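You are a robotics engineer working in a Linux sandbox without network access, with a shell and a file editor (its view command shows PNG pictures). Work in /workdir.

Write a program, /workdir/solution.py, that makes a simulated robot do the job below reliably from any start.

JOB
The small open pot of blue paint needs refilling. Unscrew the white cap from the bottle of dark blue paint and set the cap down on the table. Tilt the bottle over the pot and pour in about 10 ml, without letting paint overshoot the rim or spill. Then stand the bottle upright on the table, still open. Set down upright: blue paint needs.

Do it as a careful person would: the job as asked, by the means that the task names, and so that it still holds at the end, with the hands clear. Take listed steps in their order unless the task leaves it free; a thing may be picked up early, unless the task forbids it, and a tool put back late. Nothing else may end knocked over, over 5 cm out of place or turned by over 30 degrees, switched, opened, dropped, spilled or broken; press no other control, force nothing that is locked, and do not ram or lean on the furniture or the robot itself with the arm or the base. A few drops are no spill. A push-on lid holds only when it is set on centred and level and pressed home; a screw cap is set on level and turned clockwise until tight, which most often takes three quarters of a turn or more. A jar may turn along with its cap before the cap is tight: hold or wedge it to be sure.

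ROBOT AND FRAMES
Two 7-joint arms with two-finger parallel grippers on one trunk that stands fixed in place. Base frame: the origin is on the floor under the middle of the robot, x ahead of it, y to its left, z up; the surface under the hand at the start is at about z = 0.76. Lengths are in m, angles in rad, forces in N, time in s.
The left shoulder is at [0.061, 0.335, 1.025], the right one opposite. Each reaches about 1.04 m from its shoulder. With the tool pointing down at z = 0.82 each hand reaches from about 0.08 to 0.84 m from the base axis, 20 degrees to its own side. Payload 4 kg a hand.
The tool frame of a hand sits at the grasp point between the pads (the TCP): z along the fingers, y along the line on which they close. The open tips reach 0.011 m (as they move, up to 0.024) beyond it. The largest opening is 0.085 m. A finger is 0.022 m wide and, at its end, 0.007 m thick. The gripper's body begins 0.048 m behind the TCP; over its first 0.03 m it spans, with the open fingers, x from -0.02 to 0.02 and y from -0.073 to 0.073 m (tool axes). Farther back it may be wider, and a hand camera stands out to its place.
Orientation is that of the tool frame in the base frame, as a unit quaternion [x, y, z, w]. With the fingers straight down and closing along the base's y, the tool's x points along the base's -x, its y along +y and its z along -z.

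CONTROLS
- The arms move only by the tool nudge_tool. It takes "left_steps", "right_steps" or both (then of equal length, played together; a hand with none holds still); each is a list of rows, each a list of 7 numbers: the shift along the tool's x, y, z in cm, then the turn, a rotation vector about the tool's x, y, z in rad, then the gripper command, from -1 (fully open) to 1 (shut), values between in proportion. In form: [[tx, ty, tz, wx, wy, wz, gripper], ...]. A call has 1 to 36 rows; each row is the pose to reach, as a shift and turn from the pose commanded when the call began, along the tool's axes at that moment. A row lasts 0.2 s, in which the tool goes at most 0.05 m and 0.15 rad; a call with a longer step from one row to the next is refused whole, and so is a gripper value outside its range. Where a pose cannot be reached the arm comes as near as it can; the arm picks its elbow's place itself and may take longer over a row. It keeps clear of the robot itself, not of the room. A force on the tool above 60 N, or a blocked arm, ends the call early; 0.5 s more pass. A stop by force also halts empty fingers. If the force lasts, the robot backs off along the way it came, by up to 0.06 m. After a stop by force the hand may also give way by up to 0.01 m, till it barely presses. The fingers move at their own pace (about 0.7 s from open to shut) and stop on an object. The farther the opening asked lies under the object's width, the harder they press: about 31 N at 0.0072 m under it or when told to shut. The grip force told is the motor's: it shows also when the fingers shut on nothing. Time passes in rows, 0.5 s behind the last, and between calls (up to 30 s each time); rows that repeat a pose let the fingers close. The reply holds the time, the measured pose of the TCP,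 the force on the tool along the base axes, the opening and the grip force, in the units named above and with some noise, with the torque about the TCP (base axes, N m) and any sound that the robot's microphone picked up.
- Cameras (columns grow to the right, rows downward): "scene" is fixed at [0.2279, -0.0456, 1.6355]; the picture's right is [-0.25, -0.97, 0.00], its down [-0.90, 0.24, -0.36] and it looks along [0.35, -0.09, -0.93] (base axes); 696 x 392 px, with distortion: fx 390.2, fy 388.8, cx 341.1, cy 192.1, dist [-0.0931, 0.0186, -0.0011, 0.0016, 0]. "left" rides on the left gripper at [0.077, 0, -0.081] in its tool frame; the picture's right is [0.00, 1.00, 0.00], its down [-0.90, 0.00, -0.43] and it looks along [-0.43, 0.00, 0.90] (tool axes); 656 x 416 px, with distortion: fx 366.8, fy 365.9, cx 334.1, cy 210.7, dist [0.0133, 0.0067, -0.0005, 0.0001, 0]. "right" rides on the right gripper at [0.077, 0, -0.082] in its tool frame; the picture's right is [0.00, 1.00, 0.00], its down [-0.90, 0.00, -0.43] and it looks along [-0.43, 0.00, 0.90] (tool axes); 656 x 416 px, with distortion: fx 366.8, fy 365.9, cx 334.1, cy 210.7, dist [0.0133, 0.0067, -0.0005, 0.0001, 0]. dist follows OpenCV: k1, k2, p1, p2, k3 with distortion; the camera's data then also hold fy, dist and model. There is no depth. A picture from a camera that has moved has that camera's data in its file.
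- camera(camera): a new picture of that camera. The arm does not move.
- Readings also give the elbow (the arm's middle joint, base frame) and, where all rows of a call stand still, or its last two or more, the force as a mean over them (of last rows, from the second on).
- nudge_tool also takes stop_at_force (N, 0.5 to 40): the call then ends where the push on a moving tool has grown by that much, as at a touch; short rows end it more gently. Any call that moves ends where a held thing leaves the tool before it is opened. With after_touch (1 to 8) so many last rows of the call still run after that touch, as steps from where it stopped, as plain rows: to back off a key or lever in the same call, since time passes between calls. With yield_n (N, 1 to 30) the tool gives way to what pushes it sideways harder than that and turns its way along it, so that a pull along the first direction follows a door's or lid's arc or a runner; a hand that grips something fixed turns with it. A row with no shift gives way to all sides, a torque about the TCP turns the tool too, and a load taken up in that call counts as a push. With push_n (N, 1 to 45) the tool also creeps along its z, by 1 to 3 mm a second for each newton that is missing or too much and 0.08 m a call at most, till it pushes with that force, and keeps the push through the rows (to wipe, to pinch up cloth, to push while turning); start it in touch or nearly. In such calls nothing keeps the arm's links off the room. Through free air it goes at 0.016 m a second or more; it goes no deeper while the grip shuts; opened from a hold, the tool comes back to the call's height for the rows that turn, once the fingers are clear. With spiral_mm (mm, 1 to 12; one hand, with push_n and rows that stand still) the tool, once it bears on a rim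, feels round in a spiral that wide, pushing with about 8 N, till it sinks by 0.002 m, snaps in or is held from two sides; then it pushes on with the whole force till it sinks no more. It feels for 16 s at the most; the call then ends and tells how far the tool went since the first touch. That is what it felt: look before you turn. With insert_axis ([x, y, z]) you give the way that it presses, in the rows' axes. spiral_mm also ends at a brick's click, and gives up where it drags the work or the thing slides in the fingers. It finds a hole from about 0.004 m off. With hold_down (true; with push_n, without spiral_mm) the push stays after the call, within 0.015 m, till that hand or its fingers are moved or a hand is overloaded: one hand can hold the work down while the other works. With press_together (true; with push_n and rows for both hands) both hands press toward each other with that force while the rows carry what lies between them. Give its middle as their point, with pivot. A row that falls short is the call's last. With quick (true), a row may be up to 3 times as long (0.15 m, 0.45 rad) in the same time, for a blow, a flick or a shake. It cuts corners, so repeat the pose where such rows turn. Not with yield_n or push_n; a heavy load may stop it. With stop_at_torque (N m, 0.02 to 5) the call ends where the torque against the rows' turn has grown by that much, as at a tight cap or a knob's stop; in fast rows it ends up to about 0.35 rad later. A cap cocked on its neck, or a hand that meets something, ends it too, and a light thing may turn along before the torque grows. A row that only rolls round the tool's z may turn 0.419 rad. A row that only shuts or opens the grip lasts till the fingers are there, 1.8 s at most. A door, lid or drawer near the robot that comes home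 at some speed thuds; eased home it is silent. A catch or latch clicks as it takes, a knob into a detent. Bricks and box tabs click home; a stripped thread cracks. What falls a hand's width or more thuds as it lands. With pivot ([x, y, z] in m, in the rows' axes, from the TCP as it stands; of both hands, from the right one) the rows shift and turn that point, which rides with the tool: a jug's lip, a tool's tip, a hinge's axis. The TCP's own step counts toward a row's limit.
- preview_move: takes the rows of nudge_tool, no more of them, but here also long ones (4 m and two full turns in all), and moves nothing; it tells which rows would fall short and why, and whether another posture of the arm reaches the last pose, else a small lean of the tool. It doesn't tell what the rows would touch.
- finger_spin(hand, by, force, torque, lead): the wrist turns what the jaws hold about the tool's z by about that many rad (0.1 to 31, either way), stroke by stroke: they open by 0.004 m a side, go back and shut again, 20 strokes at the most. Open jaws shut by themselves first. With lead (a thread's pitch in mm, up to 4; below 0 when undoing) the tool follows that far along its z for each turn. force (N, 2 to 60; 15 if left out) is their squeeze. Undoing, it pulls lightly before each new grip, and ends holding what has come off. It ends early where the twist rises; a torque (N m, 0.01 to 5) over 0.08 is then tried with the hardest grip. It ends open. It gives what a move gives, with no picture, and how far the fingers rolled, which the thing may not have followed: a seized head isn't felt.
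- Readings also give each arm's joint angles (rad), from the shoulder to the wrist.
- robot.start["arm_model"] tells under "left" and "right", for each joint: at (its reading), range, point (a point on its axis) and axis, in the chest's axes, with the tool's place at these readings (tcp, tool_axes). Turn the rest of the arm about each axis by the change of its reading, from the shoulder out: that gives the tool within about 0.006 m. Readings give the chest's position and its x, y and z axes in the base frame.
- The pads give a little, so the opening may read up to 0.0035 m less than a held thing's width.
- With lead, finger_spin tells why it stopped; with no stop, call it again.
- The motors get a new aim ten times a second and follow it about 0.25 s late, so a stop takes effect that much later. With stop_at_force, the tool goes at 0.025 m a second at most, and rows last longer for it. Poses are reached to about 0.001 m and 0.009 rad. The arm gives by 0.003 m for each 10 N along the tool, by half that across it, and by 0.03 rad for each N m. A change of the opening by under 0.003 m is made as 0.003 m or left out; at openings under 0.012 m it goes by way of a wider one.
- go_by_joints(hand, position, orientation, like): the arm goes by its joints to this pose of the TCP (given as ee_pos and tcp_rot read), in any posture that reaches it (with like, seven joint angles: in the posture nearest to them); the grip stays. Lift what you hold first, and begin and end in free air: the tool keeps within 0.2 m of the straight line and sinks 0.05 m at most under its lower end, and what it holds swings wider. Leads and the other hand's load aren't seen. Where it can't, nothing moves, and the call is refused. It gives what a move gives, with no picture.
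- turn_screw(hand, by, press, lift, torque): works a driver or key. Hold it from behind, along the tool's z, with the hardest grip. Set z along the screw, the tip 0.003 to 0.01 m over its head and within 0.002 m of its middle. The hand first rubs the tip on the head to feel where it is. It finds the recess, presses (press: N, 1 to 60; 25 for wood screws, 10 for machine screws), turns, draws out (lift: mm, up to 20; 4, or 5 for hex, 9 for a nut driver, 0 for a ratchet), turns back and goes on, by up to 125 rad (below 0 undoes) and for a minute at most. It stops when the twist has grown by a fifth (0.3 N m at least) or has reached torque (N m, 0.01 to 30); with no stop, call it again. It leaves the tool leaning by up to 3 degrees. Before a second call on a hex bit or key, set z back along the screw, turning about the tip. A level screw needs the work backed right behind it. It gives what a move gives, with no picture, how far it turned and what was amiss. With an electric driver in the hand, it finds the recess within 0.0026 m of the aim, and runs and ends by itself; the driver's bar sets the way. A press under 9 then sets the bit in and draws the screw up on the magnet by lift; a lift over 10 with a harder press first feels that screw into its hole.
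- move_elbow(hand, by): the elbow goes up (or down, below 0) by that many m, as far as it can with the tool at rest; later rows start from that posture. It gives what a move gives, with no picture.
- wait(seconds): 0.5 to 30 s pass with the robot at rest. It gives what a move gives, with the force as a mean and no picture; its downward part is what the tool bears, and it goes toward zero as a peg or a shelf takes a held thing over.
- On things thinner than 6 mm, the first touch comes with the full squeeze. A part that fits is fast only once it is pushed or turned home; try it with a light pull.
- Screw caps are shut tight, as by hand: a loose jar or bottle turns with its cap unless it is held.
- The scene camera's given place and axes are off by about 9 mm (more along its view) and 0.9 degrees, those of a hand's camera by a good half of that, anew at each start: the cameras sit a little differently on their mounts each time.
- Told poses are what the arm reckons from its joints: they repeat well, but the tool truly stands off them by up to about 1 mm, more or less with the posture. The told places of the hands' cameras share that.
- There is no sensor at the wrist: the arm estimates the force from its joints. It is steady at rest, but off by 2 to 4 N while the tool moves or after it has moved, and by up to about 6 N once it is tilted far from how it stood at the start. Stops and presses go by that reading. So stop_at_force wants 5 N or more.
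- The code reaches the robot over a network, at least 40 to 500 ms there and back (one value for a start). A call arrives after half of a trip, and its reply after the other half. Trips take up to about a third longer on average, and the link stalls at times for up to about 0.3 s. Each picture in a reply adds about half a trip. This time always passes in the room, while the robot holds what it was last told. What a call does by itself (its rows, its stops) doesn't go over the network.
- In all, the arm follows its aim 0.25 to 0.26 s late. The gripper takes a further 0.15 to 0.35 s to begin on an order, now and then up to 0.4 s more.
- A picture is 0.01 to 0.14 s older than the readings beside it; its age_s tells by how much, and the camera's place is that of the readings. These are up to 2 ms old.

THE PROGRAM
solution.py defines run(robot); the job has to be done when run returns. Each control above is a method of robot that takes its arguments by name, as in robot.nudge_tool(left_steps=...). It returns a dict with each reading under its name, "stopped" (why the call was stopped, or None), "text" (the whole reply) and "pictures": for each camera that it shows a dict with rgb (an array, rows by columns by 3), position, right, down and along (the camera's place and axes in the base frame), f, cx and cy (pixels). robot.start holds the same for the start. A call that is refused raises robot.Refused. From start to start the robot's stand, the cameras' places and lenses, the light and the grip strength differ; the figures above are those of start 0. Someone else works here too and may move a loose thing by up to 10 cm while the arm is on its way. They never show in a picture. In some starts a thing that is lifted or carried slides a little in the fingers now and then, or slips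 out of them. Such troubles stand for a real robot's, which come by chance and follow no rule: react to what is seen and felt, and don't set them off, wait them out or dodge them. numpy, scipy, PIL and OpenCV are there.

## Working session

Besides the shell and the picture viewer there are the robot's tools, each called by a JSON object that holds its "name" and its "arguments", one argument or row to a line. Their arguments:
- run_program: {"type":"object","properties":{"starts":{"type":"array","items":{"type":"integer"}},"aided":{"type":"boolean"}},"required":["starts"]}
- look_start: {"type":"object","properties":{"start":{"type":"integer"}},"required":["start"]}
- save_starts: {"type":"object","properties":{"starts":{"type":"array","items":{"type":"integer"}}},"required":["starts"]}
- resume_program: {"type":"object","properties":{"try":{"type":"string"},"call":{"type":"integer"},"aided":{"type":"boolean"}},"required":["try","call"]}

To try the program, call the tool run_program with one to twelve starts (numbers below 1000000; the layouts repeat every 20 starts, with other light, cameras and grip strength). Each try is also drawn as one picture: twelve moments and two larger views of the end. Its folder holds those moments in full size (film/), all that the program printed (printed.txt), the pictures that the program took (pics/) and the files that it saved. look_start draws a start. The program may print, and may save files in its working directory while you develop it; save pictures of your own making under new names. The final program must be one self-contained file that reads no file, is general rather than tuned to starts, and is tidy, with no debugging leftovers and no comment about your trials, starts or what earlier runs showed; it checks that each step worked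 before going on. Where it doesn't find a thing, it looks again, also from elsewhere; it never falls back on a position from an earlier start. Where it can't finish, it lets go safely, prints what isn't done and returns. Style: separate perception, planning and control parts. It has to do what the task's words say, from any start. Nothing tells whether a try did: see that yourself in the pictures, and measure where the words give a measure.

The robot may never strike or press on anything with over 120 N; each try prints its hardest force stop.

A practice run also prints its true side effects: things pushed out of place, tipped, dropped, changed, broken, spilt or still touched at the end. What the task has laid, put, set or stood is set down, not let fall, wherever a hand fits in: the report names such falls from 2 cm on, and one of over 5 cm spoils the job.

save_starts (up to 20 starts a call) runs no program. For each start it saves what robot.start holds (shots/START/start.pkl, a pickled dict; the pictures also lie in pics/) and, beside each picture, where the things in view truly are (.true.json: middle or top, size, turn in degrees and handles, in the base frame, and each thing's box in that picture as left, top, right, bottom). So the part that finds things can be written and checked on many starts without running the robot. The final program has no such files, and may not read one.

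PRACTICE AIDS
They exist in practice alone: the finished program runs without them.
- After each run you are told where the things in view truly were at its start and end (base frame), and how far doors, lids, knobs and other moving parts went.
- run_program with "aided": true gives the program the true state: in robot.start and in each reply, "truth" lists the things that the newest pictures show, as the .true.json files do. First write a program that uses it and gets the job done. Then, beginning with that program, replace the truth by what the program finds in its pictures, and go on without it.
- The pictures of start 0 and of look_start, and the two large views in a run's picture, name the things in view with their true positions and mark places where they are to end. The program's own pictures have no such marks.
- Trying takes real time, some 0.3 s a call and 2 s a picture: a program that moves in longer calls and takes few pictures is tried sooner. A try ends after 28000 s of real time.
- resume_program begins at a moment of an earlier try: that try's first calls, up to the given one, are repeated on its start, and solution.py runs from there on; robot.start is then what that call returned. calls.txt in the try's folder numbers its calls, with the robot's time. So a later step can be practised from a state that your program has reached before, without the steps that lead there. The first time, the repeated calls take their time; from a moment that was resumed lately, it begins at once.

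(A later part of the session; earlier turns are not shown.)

```bash
cd /workdir/dev; cat p2_plan.py
```

```text
# ------------------------------------------------------------------------------ planning

HOLD_HEIGHT = 0.045             # of the holding hand's TCP over the bottle's foot
HOLD_PITCH = np.radians(10)     # lifts the wrist off the table
CAP_HOLD = 0.0265               # of the TCP over the cap's foot; the cap stands out below the tips
CARRY_GAP = 0.03                # under the carried bottle and the hand that holds it
LIP_GAP = 0.02                  # between the pot's rim and the bottle's lip
DRY_TILT, STEEPEST_TILT = np.radians(50), np.radians(125)

BOTTLE_HULL = np.concatenate([radius * RING + height * UP for height, radius in (
    (0, BOTTLE_RADIUS), (0.04, BOTTLE_RADIUS), *SHOULDER_PROFILE, (BOTTLE_HEIGHT, NECK_RADIUS))])
HAND_HULL = np.concatenate([
    np.array([[0.011, 0.026, 0.022], [0.014, 0.036, -0.005], [0.018, 0.06, -0.06]]) * [x, y, 1]
    for x in (1, -1) for y in (1, -1)] + [0.04 * RING - 0.09 * UP, 0.047 * RING - 0.2 * UP])


def hand_axes(azimuth, pitch):
    """Fingers along the azimuth and pitched down, closing level, with the camera on top."""
    z = np.cos(pitch) * heading(azimuth) - np.sin(pitch) * UP
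    x = np.sin(pitch) * heading(azimuth) + np.cos(pitch) * UP
    return np.column_stack([x, np.cross(z, x), z])


PLANNED_GRIP = Pose(HOLD_HEIGHT * UP, hand_axes(0.0, HOLD_PITCH)).inverse()


def from_above(xy, height, azimuth=np.pi):
    return Pose(on_table(xy) + height * UP, hand_axes(azimuth, np.pi / 2))


def lookouts(side):
    """Poses from which a hand's camera covers the table in front of the robot."""
    sign = 1 if side == "left" else -1
    return [from_above((x, sign * y), height)
            for x, y, height in ((0.46, 0.16, 0.33), (0.60, 0.20, 0.28), (0.36, 0.26, 0.28))]


def approach(bottle):
    """The left hand's poses on its way round the bottle, the grasp last."""
    stages = (((0.13, 0.15), (0.12, 0.03), (0.05, 0.01), (0, 0)) if is_upright(bottle)
              else ((0.15, 0), (0.08, 0), (0.04, 0), (0.009, 0)))
    return [bottle.carry(PLANNED_GRIP.inverse().shifted([-back, 0, up])) for back, up in stages]


def distance_to_segment(points, first, last):
    along = last - first
    part = np.clip((points - first) @ along / max(along @ along, 1e-9), 0, 1)
    return norm(points - first - part[..., None] * along)


def distance_to_holder(points, bottle):
    """How far the points are from the standing bottle and the hand that holds it."""
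    return distance_to_segment(points, bottle.at[:2], bottle.place([-0.3, 0, 0])[:2])


def rank_stands(table, xy, pot):
    """The bottle standing at xy, turned for each way that the left hand may come, the freest first."""
    clutter = table.cells[table.clutter()][:, :2]

    def cost(azimuth):
        way = heading(azimuth)[:2]
        hand = xy - 0.04 * way, xy - 0.26 * way
        crowding = np.clip(0.09 - distance_to_segment(clutter, *hand), 0, None).sum()
        near_pot = max(0.0, 0.105 - distance_to_segment(pot, *hand))
        stretch = norm(xy - WRIST_BEHIND * way - SHOULDER["left"][:2])
        awkward = max(0.0, 0.36 - stretch, stretch - 0.66)
        return crowding + 300 * near_pot + 40 * awkward + 1.5 * abs(azimuth + np.pi / 2)

    return [standing(xy, azimuth) for azimuth in sorted(np.radians(np.arange(-130, -25, 10)), key=cost)]


def away_from_pot(xy, pot):
    """That place, or the nearest one that leaves room between the bottle and the pot."""
    return pot + max(0.06, norm(xy - pot)) * heading(bearing(xy - pot))[:2]


def fingers_clear_pot(tool, opening, pot):
    tips = tool.place([[0, side * (opening / 2 + 0.005), 0.015] for side in (1, -1)])
    return all(tip[2] > TABLE_Z + POT_HEIGHT or norm(tip[:2] - pot) > POT_RADIUS + 0.012 for tip in tips)


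def rank_cap_places(table, bottle, pot):
    """Bare places for the cap, out of the way of the bottle, its hand and the pot."""
    cells = table.cells[..., :2]
    pouring_side = pot - 0.11 * heading(pour_azimuth(pot))[:2]
    margins = [table.room() - 0.035, table.depth() - 0.075, norm(cells - pot) - 0.085,
               distance_to_holder(cells, bottle) - 0.13,
               distance_to_segment(cells, bottle.at[:2], pouring_side) - 0.09,
               distance_to_segment(cells, pot, pouring_side) - 0.07,
               0.68 - norm(cells - SHOULDER["right"][:2]), cells[..., 0] - 0.3]
    cost = norm(cells - bottle.at[:2]) + 20 * sum(np.clip(-margin, 0, None) for margin in margins)
    places = []
    for _ in range(4):
        places.append(cells[np.unravel_index(np.argmin(cost), cost.shape)])
        cost[norm(cells - places[-1]) < 0.04] = np.inf
    return places


def rank_cap_grasps(cap, bottle, pot):
    """Ways to take the loose cap from above that keep clear of the bottle, its hand and the pot."""
    xy = cap.place(CAP_HEIGHT / 2 * UP)[:2]
    azimuths = (np.pi + np.radians([0, 30, -30, 60, -60, 90, -90]) if is_upright(cap)
                else bearing(cap.axes[:, 2]) + np.array([0, np.pi]))
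    grasps = [from_above(xy, CAP_HOLD, azimuth) for azimuth in azimuths]
    broad = np.array([[0, 0.06, 0], [0, -0.06, 0], [0, 0, 0], [0.08, 0, 0]])
    return [grasp for grasp in grasps if fingers_clear_pot(grasp, 0.045, pot)
            and distance_to_holder(grasp.place(broad)[:, :2], bottle).min() > 0.065]


def rank_gauge_poses(pot, bottle):
    """The right hand's poses for looking over the pot's near rim at the paint's far edge."""
    dip, above_axis = np.radians(50), np.radians(9)
    poses = []
    for azimuth in np.radians([90, 70, 110, 50, 130]):
        eye = on_table(pot) + 0.018 * UP - 0.185 * hand_axes(azimuth, dip)[:, 2]
        axes = hand_axes(azimuth, dip + above_axis - CAMERA_SQUINT)
        poses.append(Pose(eye - axes @ CAMERA_PLACE, axes))
    return sorted(poses, key=lambda pose: max(0.0, 0.11 - distance_to_holder(pose.at[:2], bottle)))


def clear_tool_pose(bottle, grip, pot):
    """The tool's pose for that pose of the bottle, raised clear of the table and the pot."""
    tool = bottle.carry(grip.inverse())
    points = np.concatenate([bottle.place(BOTTLE_HULL), tool.place(HAND_HULL)])
    floor = np.interp(norm(points[:, :2] - pot) - POT_RADIUS, [0.008, 0.03], [POT_HEIGHT + 0.009, CARRY_GAP])
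    return tool.shifted(max(0.0, np.max(TABLE_Z + floor - points[:, 2])) * UP)


def carry_path(first, last, grip, pot):
    """Tool poses that take the bottle from one pose to another."""
    return [clear_tool_pose(first.toward(last, part), grip, pot) for part in np.linspace(0, 1, 13)]


def resting_tool_pose(bottle, grip):
    """The tool's pose with the bottle on the table, leaning a little if the hand would touch."""
    for lean in np.radians(np.arange(0, 14, 2)):
        leaning = bottle.carry(Pose(BOTTLE_RADIUS * np.sin(lean) * UP, turn([0, lean, 0])))
        tool = leaning.carry(grip.inverse())
        if tool.place(HAND_HULL)[:, 2].min() > TABLE_Z + 0.006:
            break
    return tool


def pour_azimuth(pot):
    """Pouring across the left arm's reach keeps its wrist well inside its range."""
    return bearing(pot - SHOULDER["left"][:2]) - np.pi / 2


class Pouring(namedtuple("Pouring", "pot azimuth lean")):
    """A way to pour: toward the azimuth, with the hand leaning that far from straight above."""

    def bottle_pose(self, tilt):
        axes = turn(tilt * np.cross(UP, heading(self.azimuth))) @ turn((self.azimuth + self.lean) * UP)
        lip = NECK_RADIUS * heading(-self.lean) + BOTTLE_HEIGHT * UP
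        return Pose(on_table(self.pot) + (POT_HEIGHT + LIP_GAP) * UP - axes @ lip, axes)

    def path(self, first, last, grip):
        """Tool poses that tilt the bottle about its lip, the first tilt left out."""
        count = max(1, int(np.ceil(abs(last - first) / np.radians(7))))
        return [clear_tool_pose(self.bottle_pose(tilt), grip, self.pot)
                for tilt in np.linspace(first, last, count + 1)[1:]]


def rank_pourings(pot):
    return [Pouring(pot, pour_azimuth(pot) + np.radians(swing), np.radians(lean))
            for swing, lean in ((0, 18), (15, 10), (0, 32), (-15, 18), (25, 0), (15, 32), (0, 45))]


class Doser:
    """Decides from the amounts seen in the pot when to tilt further and when to stop."""
    SLOW_FLOW = 0.6         # ml/s; a slower stream tends to break off
    LAG = 0.3               # s, till the bottle begins to tilt back
    STILL_TO_COME = 1.3     # the last drops, and the rise at the wall as the paint comes to rest

    def __init__(self, amount, period):
        """Begins with that amount in the pot, and with that time between pictures."""
        self.first, self.period = amount, period
        self.times, self.amounts = [], []
        self.amount, self.flow = amount, 0.0
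        self.running, self.looks = False, 0

    def note(self, clock, amount):
        """Takes a reading; the clock is that of the last move, as pictures tell no time."""
        self.looks += 1
        self.times.append(clock + self.looks * self.period)
        self.amounts.append(amount)
        self.running |= abs(amount - self.first) > 0.55
        recent = max(2, np.sum(np.array(self.times) > self.times[-1] - 1.5))
        ages, amounts = np.array(self.times[-recent:]) - self.times[-1], np.array(self.amounts[-recent:])
        if len(ages) > 1:
            self.flow = max(0.0, theilslopes(amounts, ages)[0])
        self.amount = np.median((amounts - self.flow * ages)[-5:])

    def enough(self):
        ending = self.amount + self.STILL_TO_COME + self.flow * (self.LAG + 1.5 * self.period)
        return ending > DOSE - (0.4 if self.flow < self.SLOW_FLOW else 0)

    def further_tilt(self, tilt):
        """By how much to tilt on now. Near the level, each degree lets out the most paint."""
        if self.running and (self.flow > self.SLOW_FLOW or self.looks * self.period < 1.4):
            return 0.0
        self.looks = 0
        return np.radians(1.5 if self.running else 2 if tilt > np.radians(77) else 4)


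def steps_through(start, poses, stride, swing):
    """Poses one row apart along the straight ways from the start through the given poses."""
    steps = []
    for pose in poses:
        distance, angle = start.gap_to(pose)
        count = max(1, int(np.ceil(max(distance / stride, angle / swing))))
        steps += [start.toward(pose, (k + 1) / count) for k in range(count)]
        start = pose
    return steps
```

```bash
cd /workdir/dev; cat p3_ctl.py; cat devwrap.py
```

```text
# ------------------------------------------------------------------------------- control

class Trouble(Exception):
    """A step that can't be brought off."""


class Slipped(Trouble):
    """A thing is no longer in the fingers as it was gripped."""


class Hand:
    """One arm with its gripper and camera, moved by poses in the base frame."""
    MOST_ROWS = 36

    def __init__(self, robot, side, readings):
        self.robot, self.side, self.readings = robot, side, readings
        self.aim = self.pose
        self.opening = FULL_OPENING
        self.held_radius = None
        self.mount_errors = []

    @property
    def pose(self):
        return Pose(np.array(self.readings[self.side + "_ee_pos"], float),
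                    Rotation.from_quat(self.readings[self.side + "_tcp_rot"]).as_matrix())

    @property
    def width(self):
        return self.readings[self.side + "_width"]

    @property
    def pinching(self):
        """Whether the fingers are shut on anything at all."""
        return self.opening == 0 and self.width > 0.004

    def calibrate(self, picture):
        """Places the camera by the open fingers in its picture."""
        if len(self.mount_errors) < 3 and self.width > FULL_OPENING - 0.001:
            error = measure_mount_error(picture, self.pose)
            if error is not None:
                self.mount_errors.append(error)

    def view(self, picture):
        return View(picture, np.median(self.mount_errors, axis=0)) if self.mount_errors else View(picture)

    def look(self, calibrating=True):
        picture = self.robot.camera(camera=self.side)["pictures"][self.side]
        if calibrating:
            self.calibrate(picture)
        return self.view(picture)

    def rows(self, poses):
        command = 1 - 2 * self.opening / FULL_OPENING
        return {self.side + "_steps": [
            [*(100 * self.aim.local(pose.at)).tolist(),
             *(turn_between(self.aim.axes, pose.axes) @ self.aim.axes).tolist(), command]
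            for pose in poses]}

    def can_reach(self, poses):
        try:
            reply = self.robot.preview_move(**self.rows(poses[-self.MOST_ROWS:]))
        except self.robot.Refused:
            return False
        return self.side + " hand would fall short" not in reply

    def first_in_reach(self, poses):
        for pose in poses:
            if self.can_reach([pose]):
                return pose
        raise Trouble(f"the {self.side} hand has no free way to its work")

    def wait(self, seconds):
        self.readings.update(self.robot.wait(seconds=seconds))
        self.check_hold()
        return self.readings["clock"]

    def check_hold(self):
        if self.held_radius and not self.is_shut_on(self.held_radius):
            self.held_radius = None
            raise Slipped(f"the {self.side} hand keeps losing what it holds")

    def is_shut_on(self, radius):
        return -0.005 < self.width - 2 * radius < 0.004

    def off_aim(self, distance, angle):
        return np.any(np.greater(self.pose.gap_to(self.aim), (distance, angle)))

    def move(self, *poses, stride=0.035, swing=0.14, **options):
        """Goes through the poses. Tells whether it came to the last one without a stop."""
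        if self.off_aim(0.0025, 0.025):
            self.aim = self.pose
        steps = steps_through(self.aim, poses, stride, swing)
        for first in range(0, len(steps), self.MOST_ROWS):
            part = steps[first:first + self.MOST_ROWS]
            reply = self.robot.nudge_tool(**self.rows(part), **options)
            self.readings.update(reply)
            self.aim = self.pose if reply["stopped"] else part[-1]
            if reply["stopped"] and self.held_radius:
                self.wait(0.5)
            self.check_hold()
            if reply["stopped"] or self.off_aim(0.005, 0.05):
                return False
        return True

    def go(self, *poses, **options):
        """Goes through the poses; after a stop it tries the rest of the way once, gently."""
        if self.move(*poses, **options):
            return
        nearest = np.argmin([np.dot(self.pose.gap_to(pose), (1, 0.1)) for pose in poses])
        if not self.move(*poses[nearest:], **options, stop_at_force=15):
            raise Trouble(f"the {self.side} hand can't get where it has to go")

    def travel(self, pose, height):
        """Goes to the pose by a way that keeps at least that height over the table."""
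        self.go(raised(self.aim, height), raised(pose, height), pose)

    def set_opening(self, opening):
        self.opening, self.held_radius = opening, None
        self.move(self.aim)

    def grip(self, radius):
        """Shuts the fingers. Tells whether they hold a thing of that radius."""
        self.set_opening(0)
        self.held_radius = radius if self.is_shut_on(radius) else None
        return bool(self.held_radius)

    def feel_down(self, expected):
        """Sinks till it touches, at about that height of the TCP. An early touch must repeat."""
        for _ in range(4):
            before = self.aim.at[2]
            if self.move(self.aim.shifted(min(0, expected - 0.012 - before) * UP), stride=0.0015, stop_at_force=6):
                break
            if self.aim.at[2] < expected + 0.003 or self.aim.at[2] > before - 0.0025:
                return
        raise Trouble(f"the {self.side} hand doesn't feel the table")

    def unscrew(self):
        """Turns the held cap counterclockwise. Tells whether it came off."""
        reply = self.robot.finger_spin(hand=self.side, by=-4 * np.pi, force=30, torque=1.5, lead=-3)
        self.readings.update(reply)
        self.aim = self.pose
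        came_off = "come off" in reply["text"]
        if not came_off:
            self.opening, self.held_radius = self.width, None
        return came_off


class Refill:
    """The job, step by step."""

    def __init__(self, robot):
        self.robot = robot
        self.readings = dict(robot.start)
        self.left, self.right = (Hand(robot, side, self.readings) for side in ("left", "right"))
        self.table = TableMap()
        self.pot = self.home = None     # the places of the pot and of the standing bottle
        self.bottle = None              # its pose when it last was on the table
        self.grip = PLANNED_GRIP        # its pose in the left tool's frame
        self.pouring, self.tilt = None, 0.0
        self.capped, self.cap_down, self.poured, self.stands = True, False, 0.0, True

    # Finding things.

    def look(self, hand):
        view = hand.look()
        self.table.add(view)
        return view

    def search(self, find, hands, what):
        """Looks from where the hands are, and then from lookout after lookout."""
        for poses in [[None] * len(hands), *zip(*(lookouts(hand.side) for hand in hands))]:
            for hand, pose in zip(hands, poses):
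                if pose is not None:
                    hand.travel(pose, 0.2)
                found = find(self.look(hand))
                if found is not None:
                    return found
        raise Trouble(f"the {what} is nowhere to be seen")

    def locate_bottle(self):
        hands = [self.left] if self.right.held_radius else [self.left, self.right]
        self.bottle = self.search(lambda view: find_bottle(view, self.capped), hands, "bottle").pose
        self.stands = is_upright(self.bottle)

    def survey(self):
        hands, views = [self.left, self.right], []
        for hand in hands:
            picture = self.robot.start["pictures"][hand.side]
            hand.calibrate(picture)
            views.append(hand.view(picture))
            self.table.add(views[-1])
        self.pot = (best_of(map(find_pot, views)) or self.search(find_pot, hands, "pot")).xy
        self.locate_bottle()
        self.home = self.bottle.at[:2]

    # Handling the bottle.

    def held_bottle(self):
        return self.left.pose.carry(self.grip)

    def check_grip(self):
        """Follows any slide of the open bottle in the fingers. Tells whether it was seen there."""
        for _ in range(0 if self.capped else 2):
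            grip = measure_grip(self.left.look(), self.left.pose, self.grip)
            if grip is not None:
                self.grip = grip
                return True
        return False

    def choose_approach(self):
        options = rank_stands(self.table, self.bottle.at[:2], self.pot) if self.stands else [self.bottle]
        opening = FULL_OPENING if self.stands else 0.055
        for option in options:
            poses = approach(option)
            if fingers_clear_pot(poses[-1], opening, self.pot) and self.left.can_reach(poses):
                self.bottle, self.left.opening = option, opening
                return
        raise Trouble("the bottle is out of reach")

    def close_in(self):
        """Brings the open left hand round the bottle, looking again at each stage.
        Tells whether the bottle stayed where it was expected."""
        for stage, leeway in enumerate((0.02, 0.015, 0.012, 0.007)):
            pose = approach(self.bottle)[stage]
            if stage == 0:
                self.left.travel(pose, 0.17)
            elif not self.left.move(pose, stride=0.02):
                return False
            seen = fit_bottle(self.look(self.left), self.capped, self.bottle)
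            if seen is None or norm(seen.pose.at - self.bottle.at) > leeway:
                return False
            self.bottle = seen.pose
        return True

    def take_bottle(self):
        """Ends with the bottle standing on the table in the left hand's grip."""
        left = self.left
        for _ in range(6):
            self.choose_approach()
            if self.close_in() and left.grip(BOTTLE_RADIUS):
                seen = left.pose.inverse().carry(self.bottle)
                self.grip = Pose(seen.at * [1, 0, 1], PLANNED_GRIP.axes)
                if self.stands:
                    self.bottle = self.held_bottle()
                    self.home = self.bottle.at[:2]
                else:
                    self.lower_bottle()
                return
            self.release_bottle()
            self.locate_bottle()
        raise Trouble("the bottle couldn't be gripped")

    def lower_bottle(self):
        """Rights the held bottle and stands it at its place, without letting go."""
        left = self.left
        if self.pouring and self.tilt > DRY_TILT:
            self.tilt_to(DRY_TILT)
        self.pouring = None
        for stand in rank_stands(self.table, away_from_pot(self.home, self.pot), self.pot):
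            path = carry_path(self.held_bottle(), stand, self.grip, self.pot)
            if left.can_reach(path + [resting_tool_pose(stand, self.grip)]):
                break
        else:
            raise Trouble("the bottle can't be brought to the table")
        left.go(*path, stride=0.015)
        seen = self.check_grip()
        rest = resting_tool_pose(stand, self.grip)
        if seen:
            left.go(rest.shifted(0.008 * UP), stride=0.005)
        left.feel_down(rest.at[2] if seen else rest.at[2] - 0.01)
        self.bottle, self.stands = stand, True

    def release_bottle(self):
        """Opens the left hand, and takes it straight back and then up."""
        left = self.left
        if left.pinching:
            left.set_opening(FULL_OPENING if left.aim.axes[2, 2] > -0.7 else 0.055)
        back = left.aim.shifted(-0.07 * left.aim.axes[:, 2])
        left.go(back, raised(back.shifted(-0.05 * back.axes[:, 2]), 0.19), stride=0.02)
        left.set_opening(FULL_OPENING)
        self.pouring = None

    def abandon_bottle(self):
        """Puts down whatever is left of the grip on the bottle."""
        left = self.left
        left.held_radius = None
        bottle = self.held_bottle()
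        if left.pinching and not self.stands and (not is_upright(bottle) or norm(bottle.at[:2] - self.pot) < 0.06):
            self.grip = self.grip.carry(Pose(-0.02 * UP, np.eye(3)))    # it may hang lower
            self.attempt(self.lower_bottle)
        if left.pinching and not self.stands:
            self.attempt(lambda: left.feel_down(TABLE_Z + 0.03))
        self.release_bottle()

    # The cap.

    def twist_cap_off(self):
        right = self.right
        bottle = self.held_bottle()
        xy, height = bottle.at[:2], bottle.at[2] - TABLE_Z + CAP_SEAT + CAP_HOLD
        right.opening = 0.048
        right.travel(from_above(xy, height + 0.04), height + 0.04)
        seen = fit_on_table(self.look(right), CAPPED_BOTTLE, bottle, 0.008)
        if seen.merit > 0.6:
            # Across the holding fingers the bottle's place is felt; along them both cameras count.
            xy = bottle.place([bottle.local(seen.pose.at)[0] / 2, 0, 0])[:2]
        if (right.move(from_above(xy, height + 0.035), from_above(xy, height), stride=0.01, stop_at_force=10)
                and right.grip(CAP_RADIUS) and right.unscrew()):
            right.go(right.aim.shifted(0.022 * UP), stride=0.005)

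    def remove_cap(self):
        right = self.right
        for _ in range(4):
            self.attempt(self.twist_cap_off, Slipped)
            if not right.held_radius:
                right.set_opening(0.048)
                right.go(raised(right.aim, 0.16), stride=0.01)
            self.capped = wears_cap(self.left.look(), self.held_bottle())
            if not self.capped:
                return
        raise Trouble("the cap doesn't come off")

    def pick_up_cap(self):
        right = self.right
        near = right.aim.at[:2]
        right.opening = 0.045
        right.go(raised(right.aim, 0.16))
        cap = self.search(lambda view: find_loose_cap(view, near, 0.25), [right], "cap").pose
        for height in (0.15, 0.07, None):
            grasp = right.first_in_reach(rank_cap_grasps(cap, self.bottle, self.pot))
            if height:
                right.travel(raised(grasp, height), min(0.15, right.aim.at[2] - TABLE_Z))
                seen = find_loose_cap(right.look(), grasp.at[:2], 0.03)
                if seen is None:
                    return False
                cap = seen.pose
        return right.move(raised(grasp, 0.06), grasp, stride=0.01, stop_at_force=10) and right.grip(CAP_RADIUS)

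    def place_cap(self):
        right = self.right
        for _ in range(5):
            rest = right.first_in_reach([from_above(xy, CAP_HOLD)
                                         for xy in rank_cap_places(self.table, self.bottle, self.pot)])
            right.travel(raised(rest, 0.135), 0.135)
            if self.table.renew(right.look(), rest.at[:2]):
                break
        else:
            raise Trouble("no bare place is seen for the cap")
        right.go(rest.shifted(0.012 * UP), stride=0.02)
        right.feel_down(rest.at[2])
        right.set_opening(0.045)
        right.go(right.aim.shifted(0.06 * UP), stride=0.015)
        self.cap_down = find_loose_cap(right.look(), rest.at[:2], 0.05) is not None

    def set_cap_down(self):
        for _ in range(4):
            if self.right.held_radius or self.pick_up_cap():
                self.attempt(self.place_cap, Slipped)
            if self.cap_down:
                return
        raise Trouble("the cap couldn't be set down")

    # Pouring.

    def watch_pot(self):
        """Sets the right hand's camera on the pot, wherever that is now."""
        right = self.right
        right.opening = FULL_OPENING
        for _ in range(5):
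            right.travel(right.first_in_reach(rank_gauge_poses(self.pot, self.bottle)), 0.14)
            right.look()
            view = right.look()
            pot = find_pot(view) or self.search(find_pot, [right], "pot")
            stayed = norm(pot.xy - self.pot) < 0.015
            self.pot = pot.xy
            if stayed and pot_stays(view, pot.xy) and read_level(view, pot.xy):
                return
        raise Trouble("the paint's level in the pot can't be read")

    def bring_bottle_over_pot(self):
        for pouring in rank_pourings(self.pot):
            path = carry_path(self.held_bottle(), pouring.bottle_pose(DRY_TILT), self.grip, self.pot)
            if self.left.can_reach(path + pouring.path(DRY_TILT, STEEPEST_TILT, self.grip)):
                self.stands = False
                self.left.go(*path, stride=0.015)
                self.pouring, self.tilt = pouring, DRY_TILT
                return
        raise Trouble("the pot is out of reach")

    def tilt_to(self, tilt):
        self.left.go(*self.pouring.path(self.tilt, tilt, self.grip))
        self.tilt = tilt

    def level(self):
        """The paint's level, or None if the pot isn't clearly in its place."""
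        view = self.right.look(calibrating=False)
        return read_level(view, self.pot) if pot_stays(view, self.pot) else None

    def settled_level(self):
        """The mean level of some pictures, or None, and the time that one picture takes."""
        first, second = self.left.wait(0.5), self.left.wait(0.5)
        levels = [self.level() for _ in range(3)]
        period = max(0.05, (self.left.wait(0.5) - 2 * second + first) / 3)
        return (None if None in levels else np.mean(levels)), period

    def dose(self):
        """Tilts the bottle bit by bit, and back again as soon as enough will have run out,
        the pot has moved or the bottle isn't seen in the fingers."""
        before = self.poured
        empty, period = self.settled_level()
        if empty is None:
            return
        doser = Doser(before, period)
        while (level := self.level()) is not None:
            doser.note(self.readings["clock"], before + paint_between(empty, level))
            self.poured = doser.amount + doser.STILL_TO_COME if doser.running else before
            if doser.enough():
                break
            further = doser.further_tilt(self.tilt)
            if further:
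                if self.tilt >= STEEPEST_TILT or not self.check_grip():
                    break
                self.tilt_to(self.tilt + further)
        self.tilt_to(max(DRY_TILT, self.tilt - np.radians(25)))
        self.left.wait(3)
        full, _ = self.settled_level()
        if full is not None:
            self.poured = before + paint_between(empty, full)

    def pour(self):
        for _ in range(4):
            if self.poured > DOSE - DOSE_LEEWAY:
                return
            self.watch_pot()
            self.bring_bottle_over_pot()
            self.dose()
            self.lower_bottle()
        if self.poured < DOSE - DOSE_LEEWAY:
            raise Trouble("too little paint came out")

    def leave_bottle(self):
        self.release_bottle()
        self.locate_bottle()
        if not self.stands:
            raise Slipped("the bottle keeps falling over")

    # The whole job.

    def attempt(self, step, troubles=Trouble):
        """Runs the step. Gives what went wrong in it, if anything."""
        try:
            step()
        except troubles as trouble:
            return trouble
        return None

    def with_bottle(self, step):
        """Runs a step that needs the bottle in the hand, taking it up again if it slips."""
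        for retries in range(3, -1, -1):
            try:
                if not self.left.held_radius:
                    self.take_bottle()
                return step()
            except Slipped:
                if not retries:
                    raise
                self.abandon_bottle()
                self.park_right()
                self.locate_bottle()

    def park_right(self):
        self.right.travel(lookouts("right")[0], 0.2)

    def let_go(self):
        """Leaves both hands empty and clear, after putting down what they hold."""
        if self.left.held_radius and not self.stands:
            yield self.lower_bottle
        if self.right.held_radius:
            yield self.place_cap
        yield lambda: self.right.set_opening(0.045 if self.right.pinching else self.right.opening)
        if self.left.pinching or self.left.aim.at[2] < TABLE_Z + 0.15:
            yield self.abandon_bottle
        yield lambda: self.right.go(raised(self.right.aim, 0.18))

    def work(self):
        self.survey()
        self.with_bottle(self.remove_cap)
        trouble = self.attempt(self.set_cap_down)
        if trouble and self.right.held_radius:
            raise trouble
        self.with_bottle(self.pour)
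        self.with_bottle(self.leave_bottle)

    def left_undone(self):
        return [text for text, done in (
            ("the cap isn't off", not self.capped),
            ("the cap isn't set down on the table", self.cap_down),
            (f"{self.poured:.1f} ml are poured, not {DOSE:.0f}", abs(self.poured - DOSE) < 2),
            ("the bottle doesn't stand upright", self.stands)) if not done]


def run(robot):
    job = Refill(robot)
    troubles = (Trouble, robot.Refused)
    trouble = job.attempt(job.work, troubles)
    for step in job.let_go():
        job.attempt(step, troubles)
    undone = job.left_undone()
    if trouble or undone:
        print("Not done:", "; ".join(undone + ([str(trouble)] if trouble else [])))
    else:
        print(f"Done: {job.poured:.1f} ml poured.")


# ---- development logging
import pickle as _pk, functools as _ft
np.set_printoptions(precision=1, suppress=True, linewidth=200)
import builtins as _bi
def print(*a, **k):
    with open('log.txt', 'a') as f: _bi.print(*a, file=f)
    if a and str(a[0]).startswith(('Not done', 'Done', '!!')): _bi.print(*a)
class _Proxy:
    def __init__(s, r):
        s.r = r; s.start = r.start; s.Refused = r.Refused; s.n = 0; s.last = dict(r.start); s.tr = {}
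        s.truth(r.start)
    def truth(s, rep):
        for t in rep.get('truth', []):
            if 'centre' not in t: continue
            k = t['name']
            if 'bottle cap' in k and t['centre'][0] > s.tr.get('x0', 9) + 0.25: continue
            if k == 'blue paint pot': s.tr.setdefault('x0', t['centre'][0])
            if k not in ('blue paint pot', 'blue paint bottle', 'paint bottle cap'): continue
            v = (tuple(t['centre']), t.get('tilt'))
            if s.tr.get(k) != v: print('      TRUE', k, *v); s.tr[k] = v
    def __getattr__(s, name):
        def call(**kw):
            rep = getattr(s.r, name)(**kw); s.n += 1
            if name == 'camera':
                _pk.dump((rep['pictures'][kw['camera']], {k: v for k, v in {**s.last, **rep}.items() if k != 'pictures'}), open('c%03d.pkl' % s.n, 'wb'))
                print('#%d cam %s' % (s.n, kw['camera']))
            elif name == 'preview_move': print('#%d preview %s' % (s.n, rep['text'][:150]))
            else:
                s.last.update(rep); h = kw.get('hand') or ('right' if 'right_steps' in kw else 'left')
                print('#%d %s %s n=%d t=%.1f' % (s.n, name[:6], h, len(kw.get(h + '_steps', [])), rep['clock']), np.array(rep[h + '_ee_pos']) * 1000, 'w=%.1f' % (1000 * rep[h + '_width']), 'F', rep[h + '_force'], 'q', ' '.join('%.2f' % q for q in rep[h + '_joint angles']), (rep['stopped'] or '')[:110], [(k, v) for k, v in rep.items() if any(w in k for w in ('sound', 'heard', 'roll', 'stroke', 'short'))] or '')
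            s.truth(rep)
            return rep
        return call
def _fmt(v):
    if isinstance(v, Pose): return '%s z%s' % (1000 * v.at, (100 * v.axes[:, 2]).round())
    if isinstance(v, np.ndarray): return str(v * 1000)
    if isinstance(v, (tuple, list)): return '(' + ', '.join(map(_fmt, v)) + ')'
    return '%.4f' % v if isinstance(v, float) else str(v)
def _spy(f):
    @_ft.wraps(f)
    def g(*a, **k):
        out = f(*a, **k); print('   ', f.__name__, _fmt(out)); return out
    return g
for _n in 'measure_mount_error find_bottle fit_bottle wears_cap find_pot find_loose_cap measure_grip rank_cap_places'.split():
    if _n in globals(): globals()[_n] = _spy(globals()[_n])
def _step(f):
    def g(s, *a, **k):
        print('==', f.__name__)
        try: out = f(s, *a, **k)
        except Exception as e:
            print('   raised', f.__name__, repr(e)); raise
        if f.__name__ == 'dose': print('!! dose %.2f' % s.poured)
        return out
    return g
for _n in 'survey take_bottle remove_cap set_cap_down pick_up_cap place_cap watch_pot dose lower_bottle release_bottle abandon_bottle leave_bottle search'.split():
    if hasattr(Refill, _n): setattr(Refill, _n, _step(getattr(Refill, _n)))
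_note = Doser.note
def note(s, c, a):
    _note(s, c, a); print('    GAUGE tilt %.1f poured %.2f est %.2f flow %.2f T %.2f' % (np.degrees(_job.tilt), a, s.amount, s.flow, s.period))
Doser.note = note
_init = Refill.__init__
def init(s, r):
    global _job; _job = s; _init(s, r)
Refill.__init__ = init
_run = run
def run(robot): _run(_Proxy(robot))
```

```bash
cd /workdir/runs; ls; cat ../dev/sum.sh; sh ../dev/sum.sh 010_start*
```

```text
002_start0
003_start0
004_start0
005_start0
006_start0
007_start1
008_start2
008_start3
008_start4
008_start5
008_start6
008_start7
009_start10
009_start11
009_start12
009_start13
009_start14
009_start15
009_start16
009_start17
009_start18
009_start19
009_start8
009_start9
010_start18
010_start20
010_start21
010_start22
010_start23
010_start9
for d in "$@"; do echo "$d: $(grep -c 'raised' $d/log.txt) raised; $(grep '^==' $d/log.txt | cut -c4-9 | tr '\n' ' ' | sed 's/survey search take_b remove set_ca place_ watch_ dose lower_ leave_ releas search/NORMAL/') $(awk '/GAUGE/{if(!on && ($5>0.55||$5<-0.55)) on=$3; t=$3; a=$7; f=$9; T=$11} END{print "onset",on,"cut",t,a,"flow",f,"T",T}' $d/log.txt) $(grep '^!!\|^Not\|^Done' $d/log.txt | tr '\n' ' ')"; done
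010_start18: 0 raised; NORMAL  onset 94.0 cut 97.0 8.21 flow 0.58 T 0.07 !! dose 9.51 Done: 9.5 ml poured. 
010_start20: 0 raised; NORMAL  onset 94.0 cut 97.0 8.21 flow 0.60 T 0.10 !! dose 8.88 Done: 8.9 ml poured. 
010_start21: 0 raised; NORMAL  onset 94.0 cut 95.5 8.14 flow 0.70 T 0.37 !! dose 9.97 Done: 10.0 ml poured. 
010_start22: 0 raised; NORMAL  onset 94.0 cut 97.0 8.40 flow 0.69 T 0.33 !! dose 10.30 Done: 10.3 ml poured. 
010_start23: 0 raised; NORMAL  onset 92.0 cut 98.0 8.15 flow 0.69 T 0.43 !! dose 9.88 Done: 9.9 ml poured. 
010_start9: 0 raised; NORMAL  onset 94.0 cut 103.0 6.55 flow 2.98 T 0.37 !! dose 10.03 Done: 10.0 ml poured. 
```

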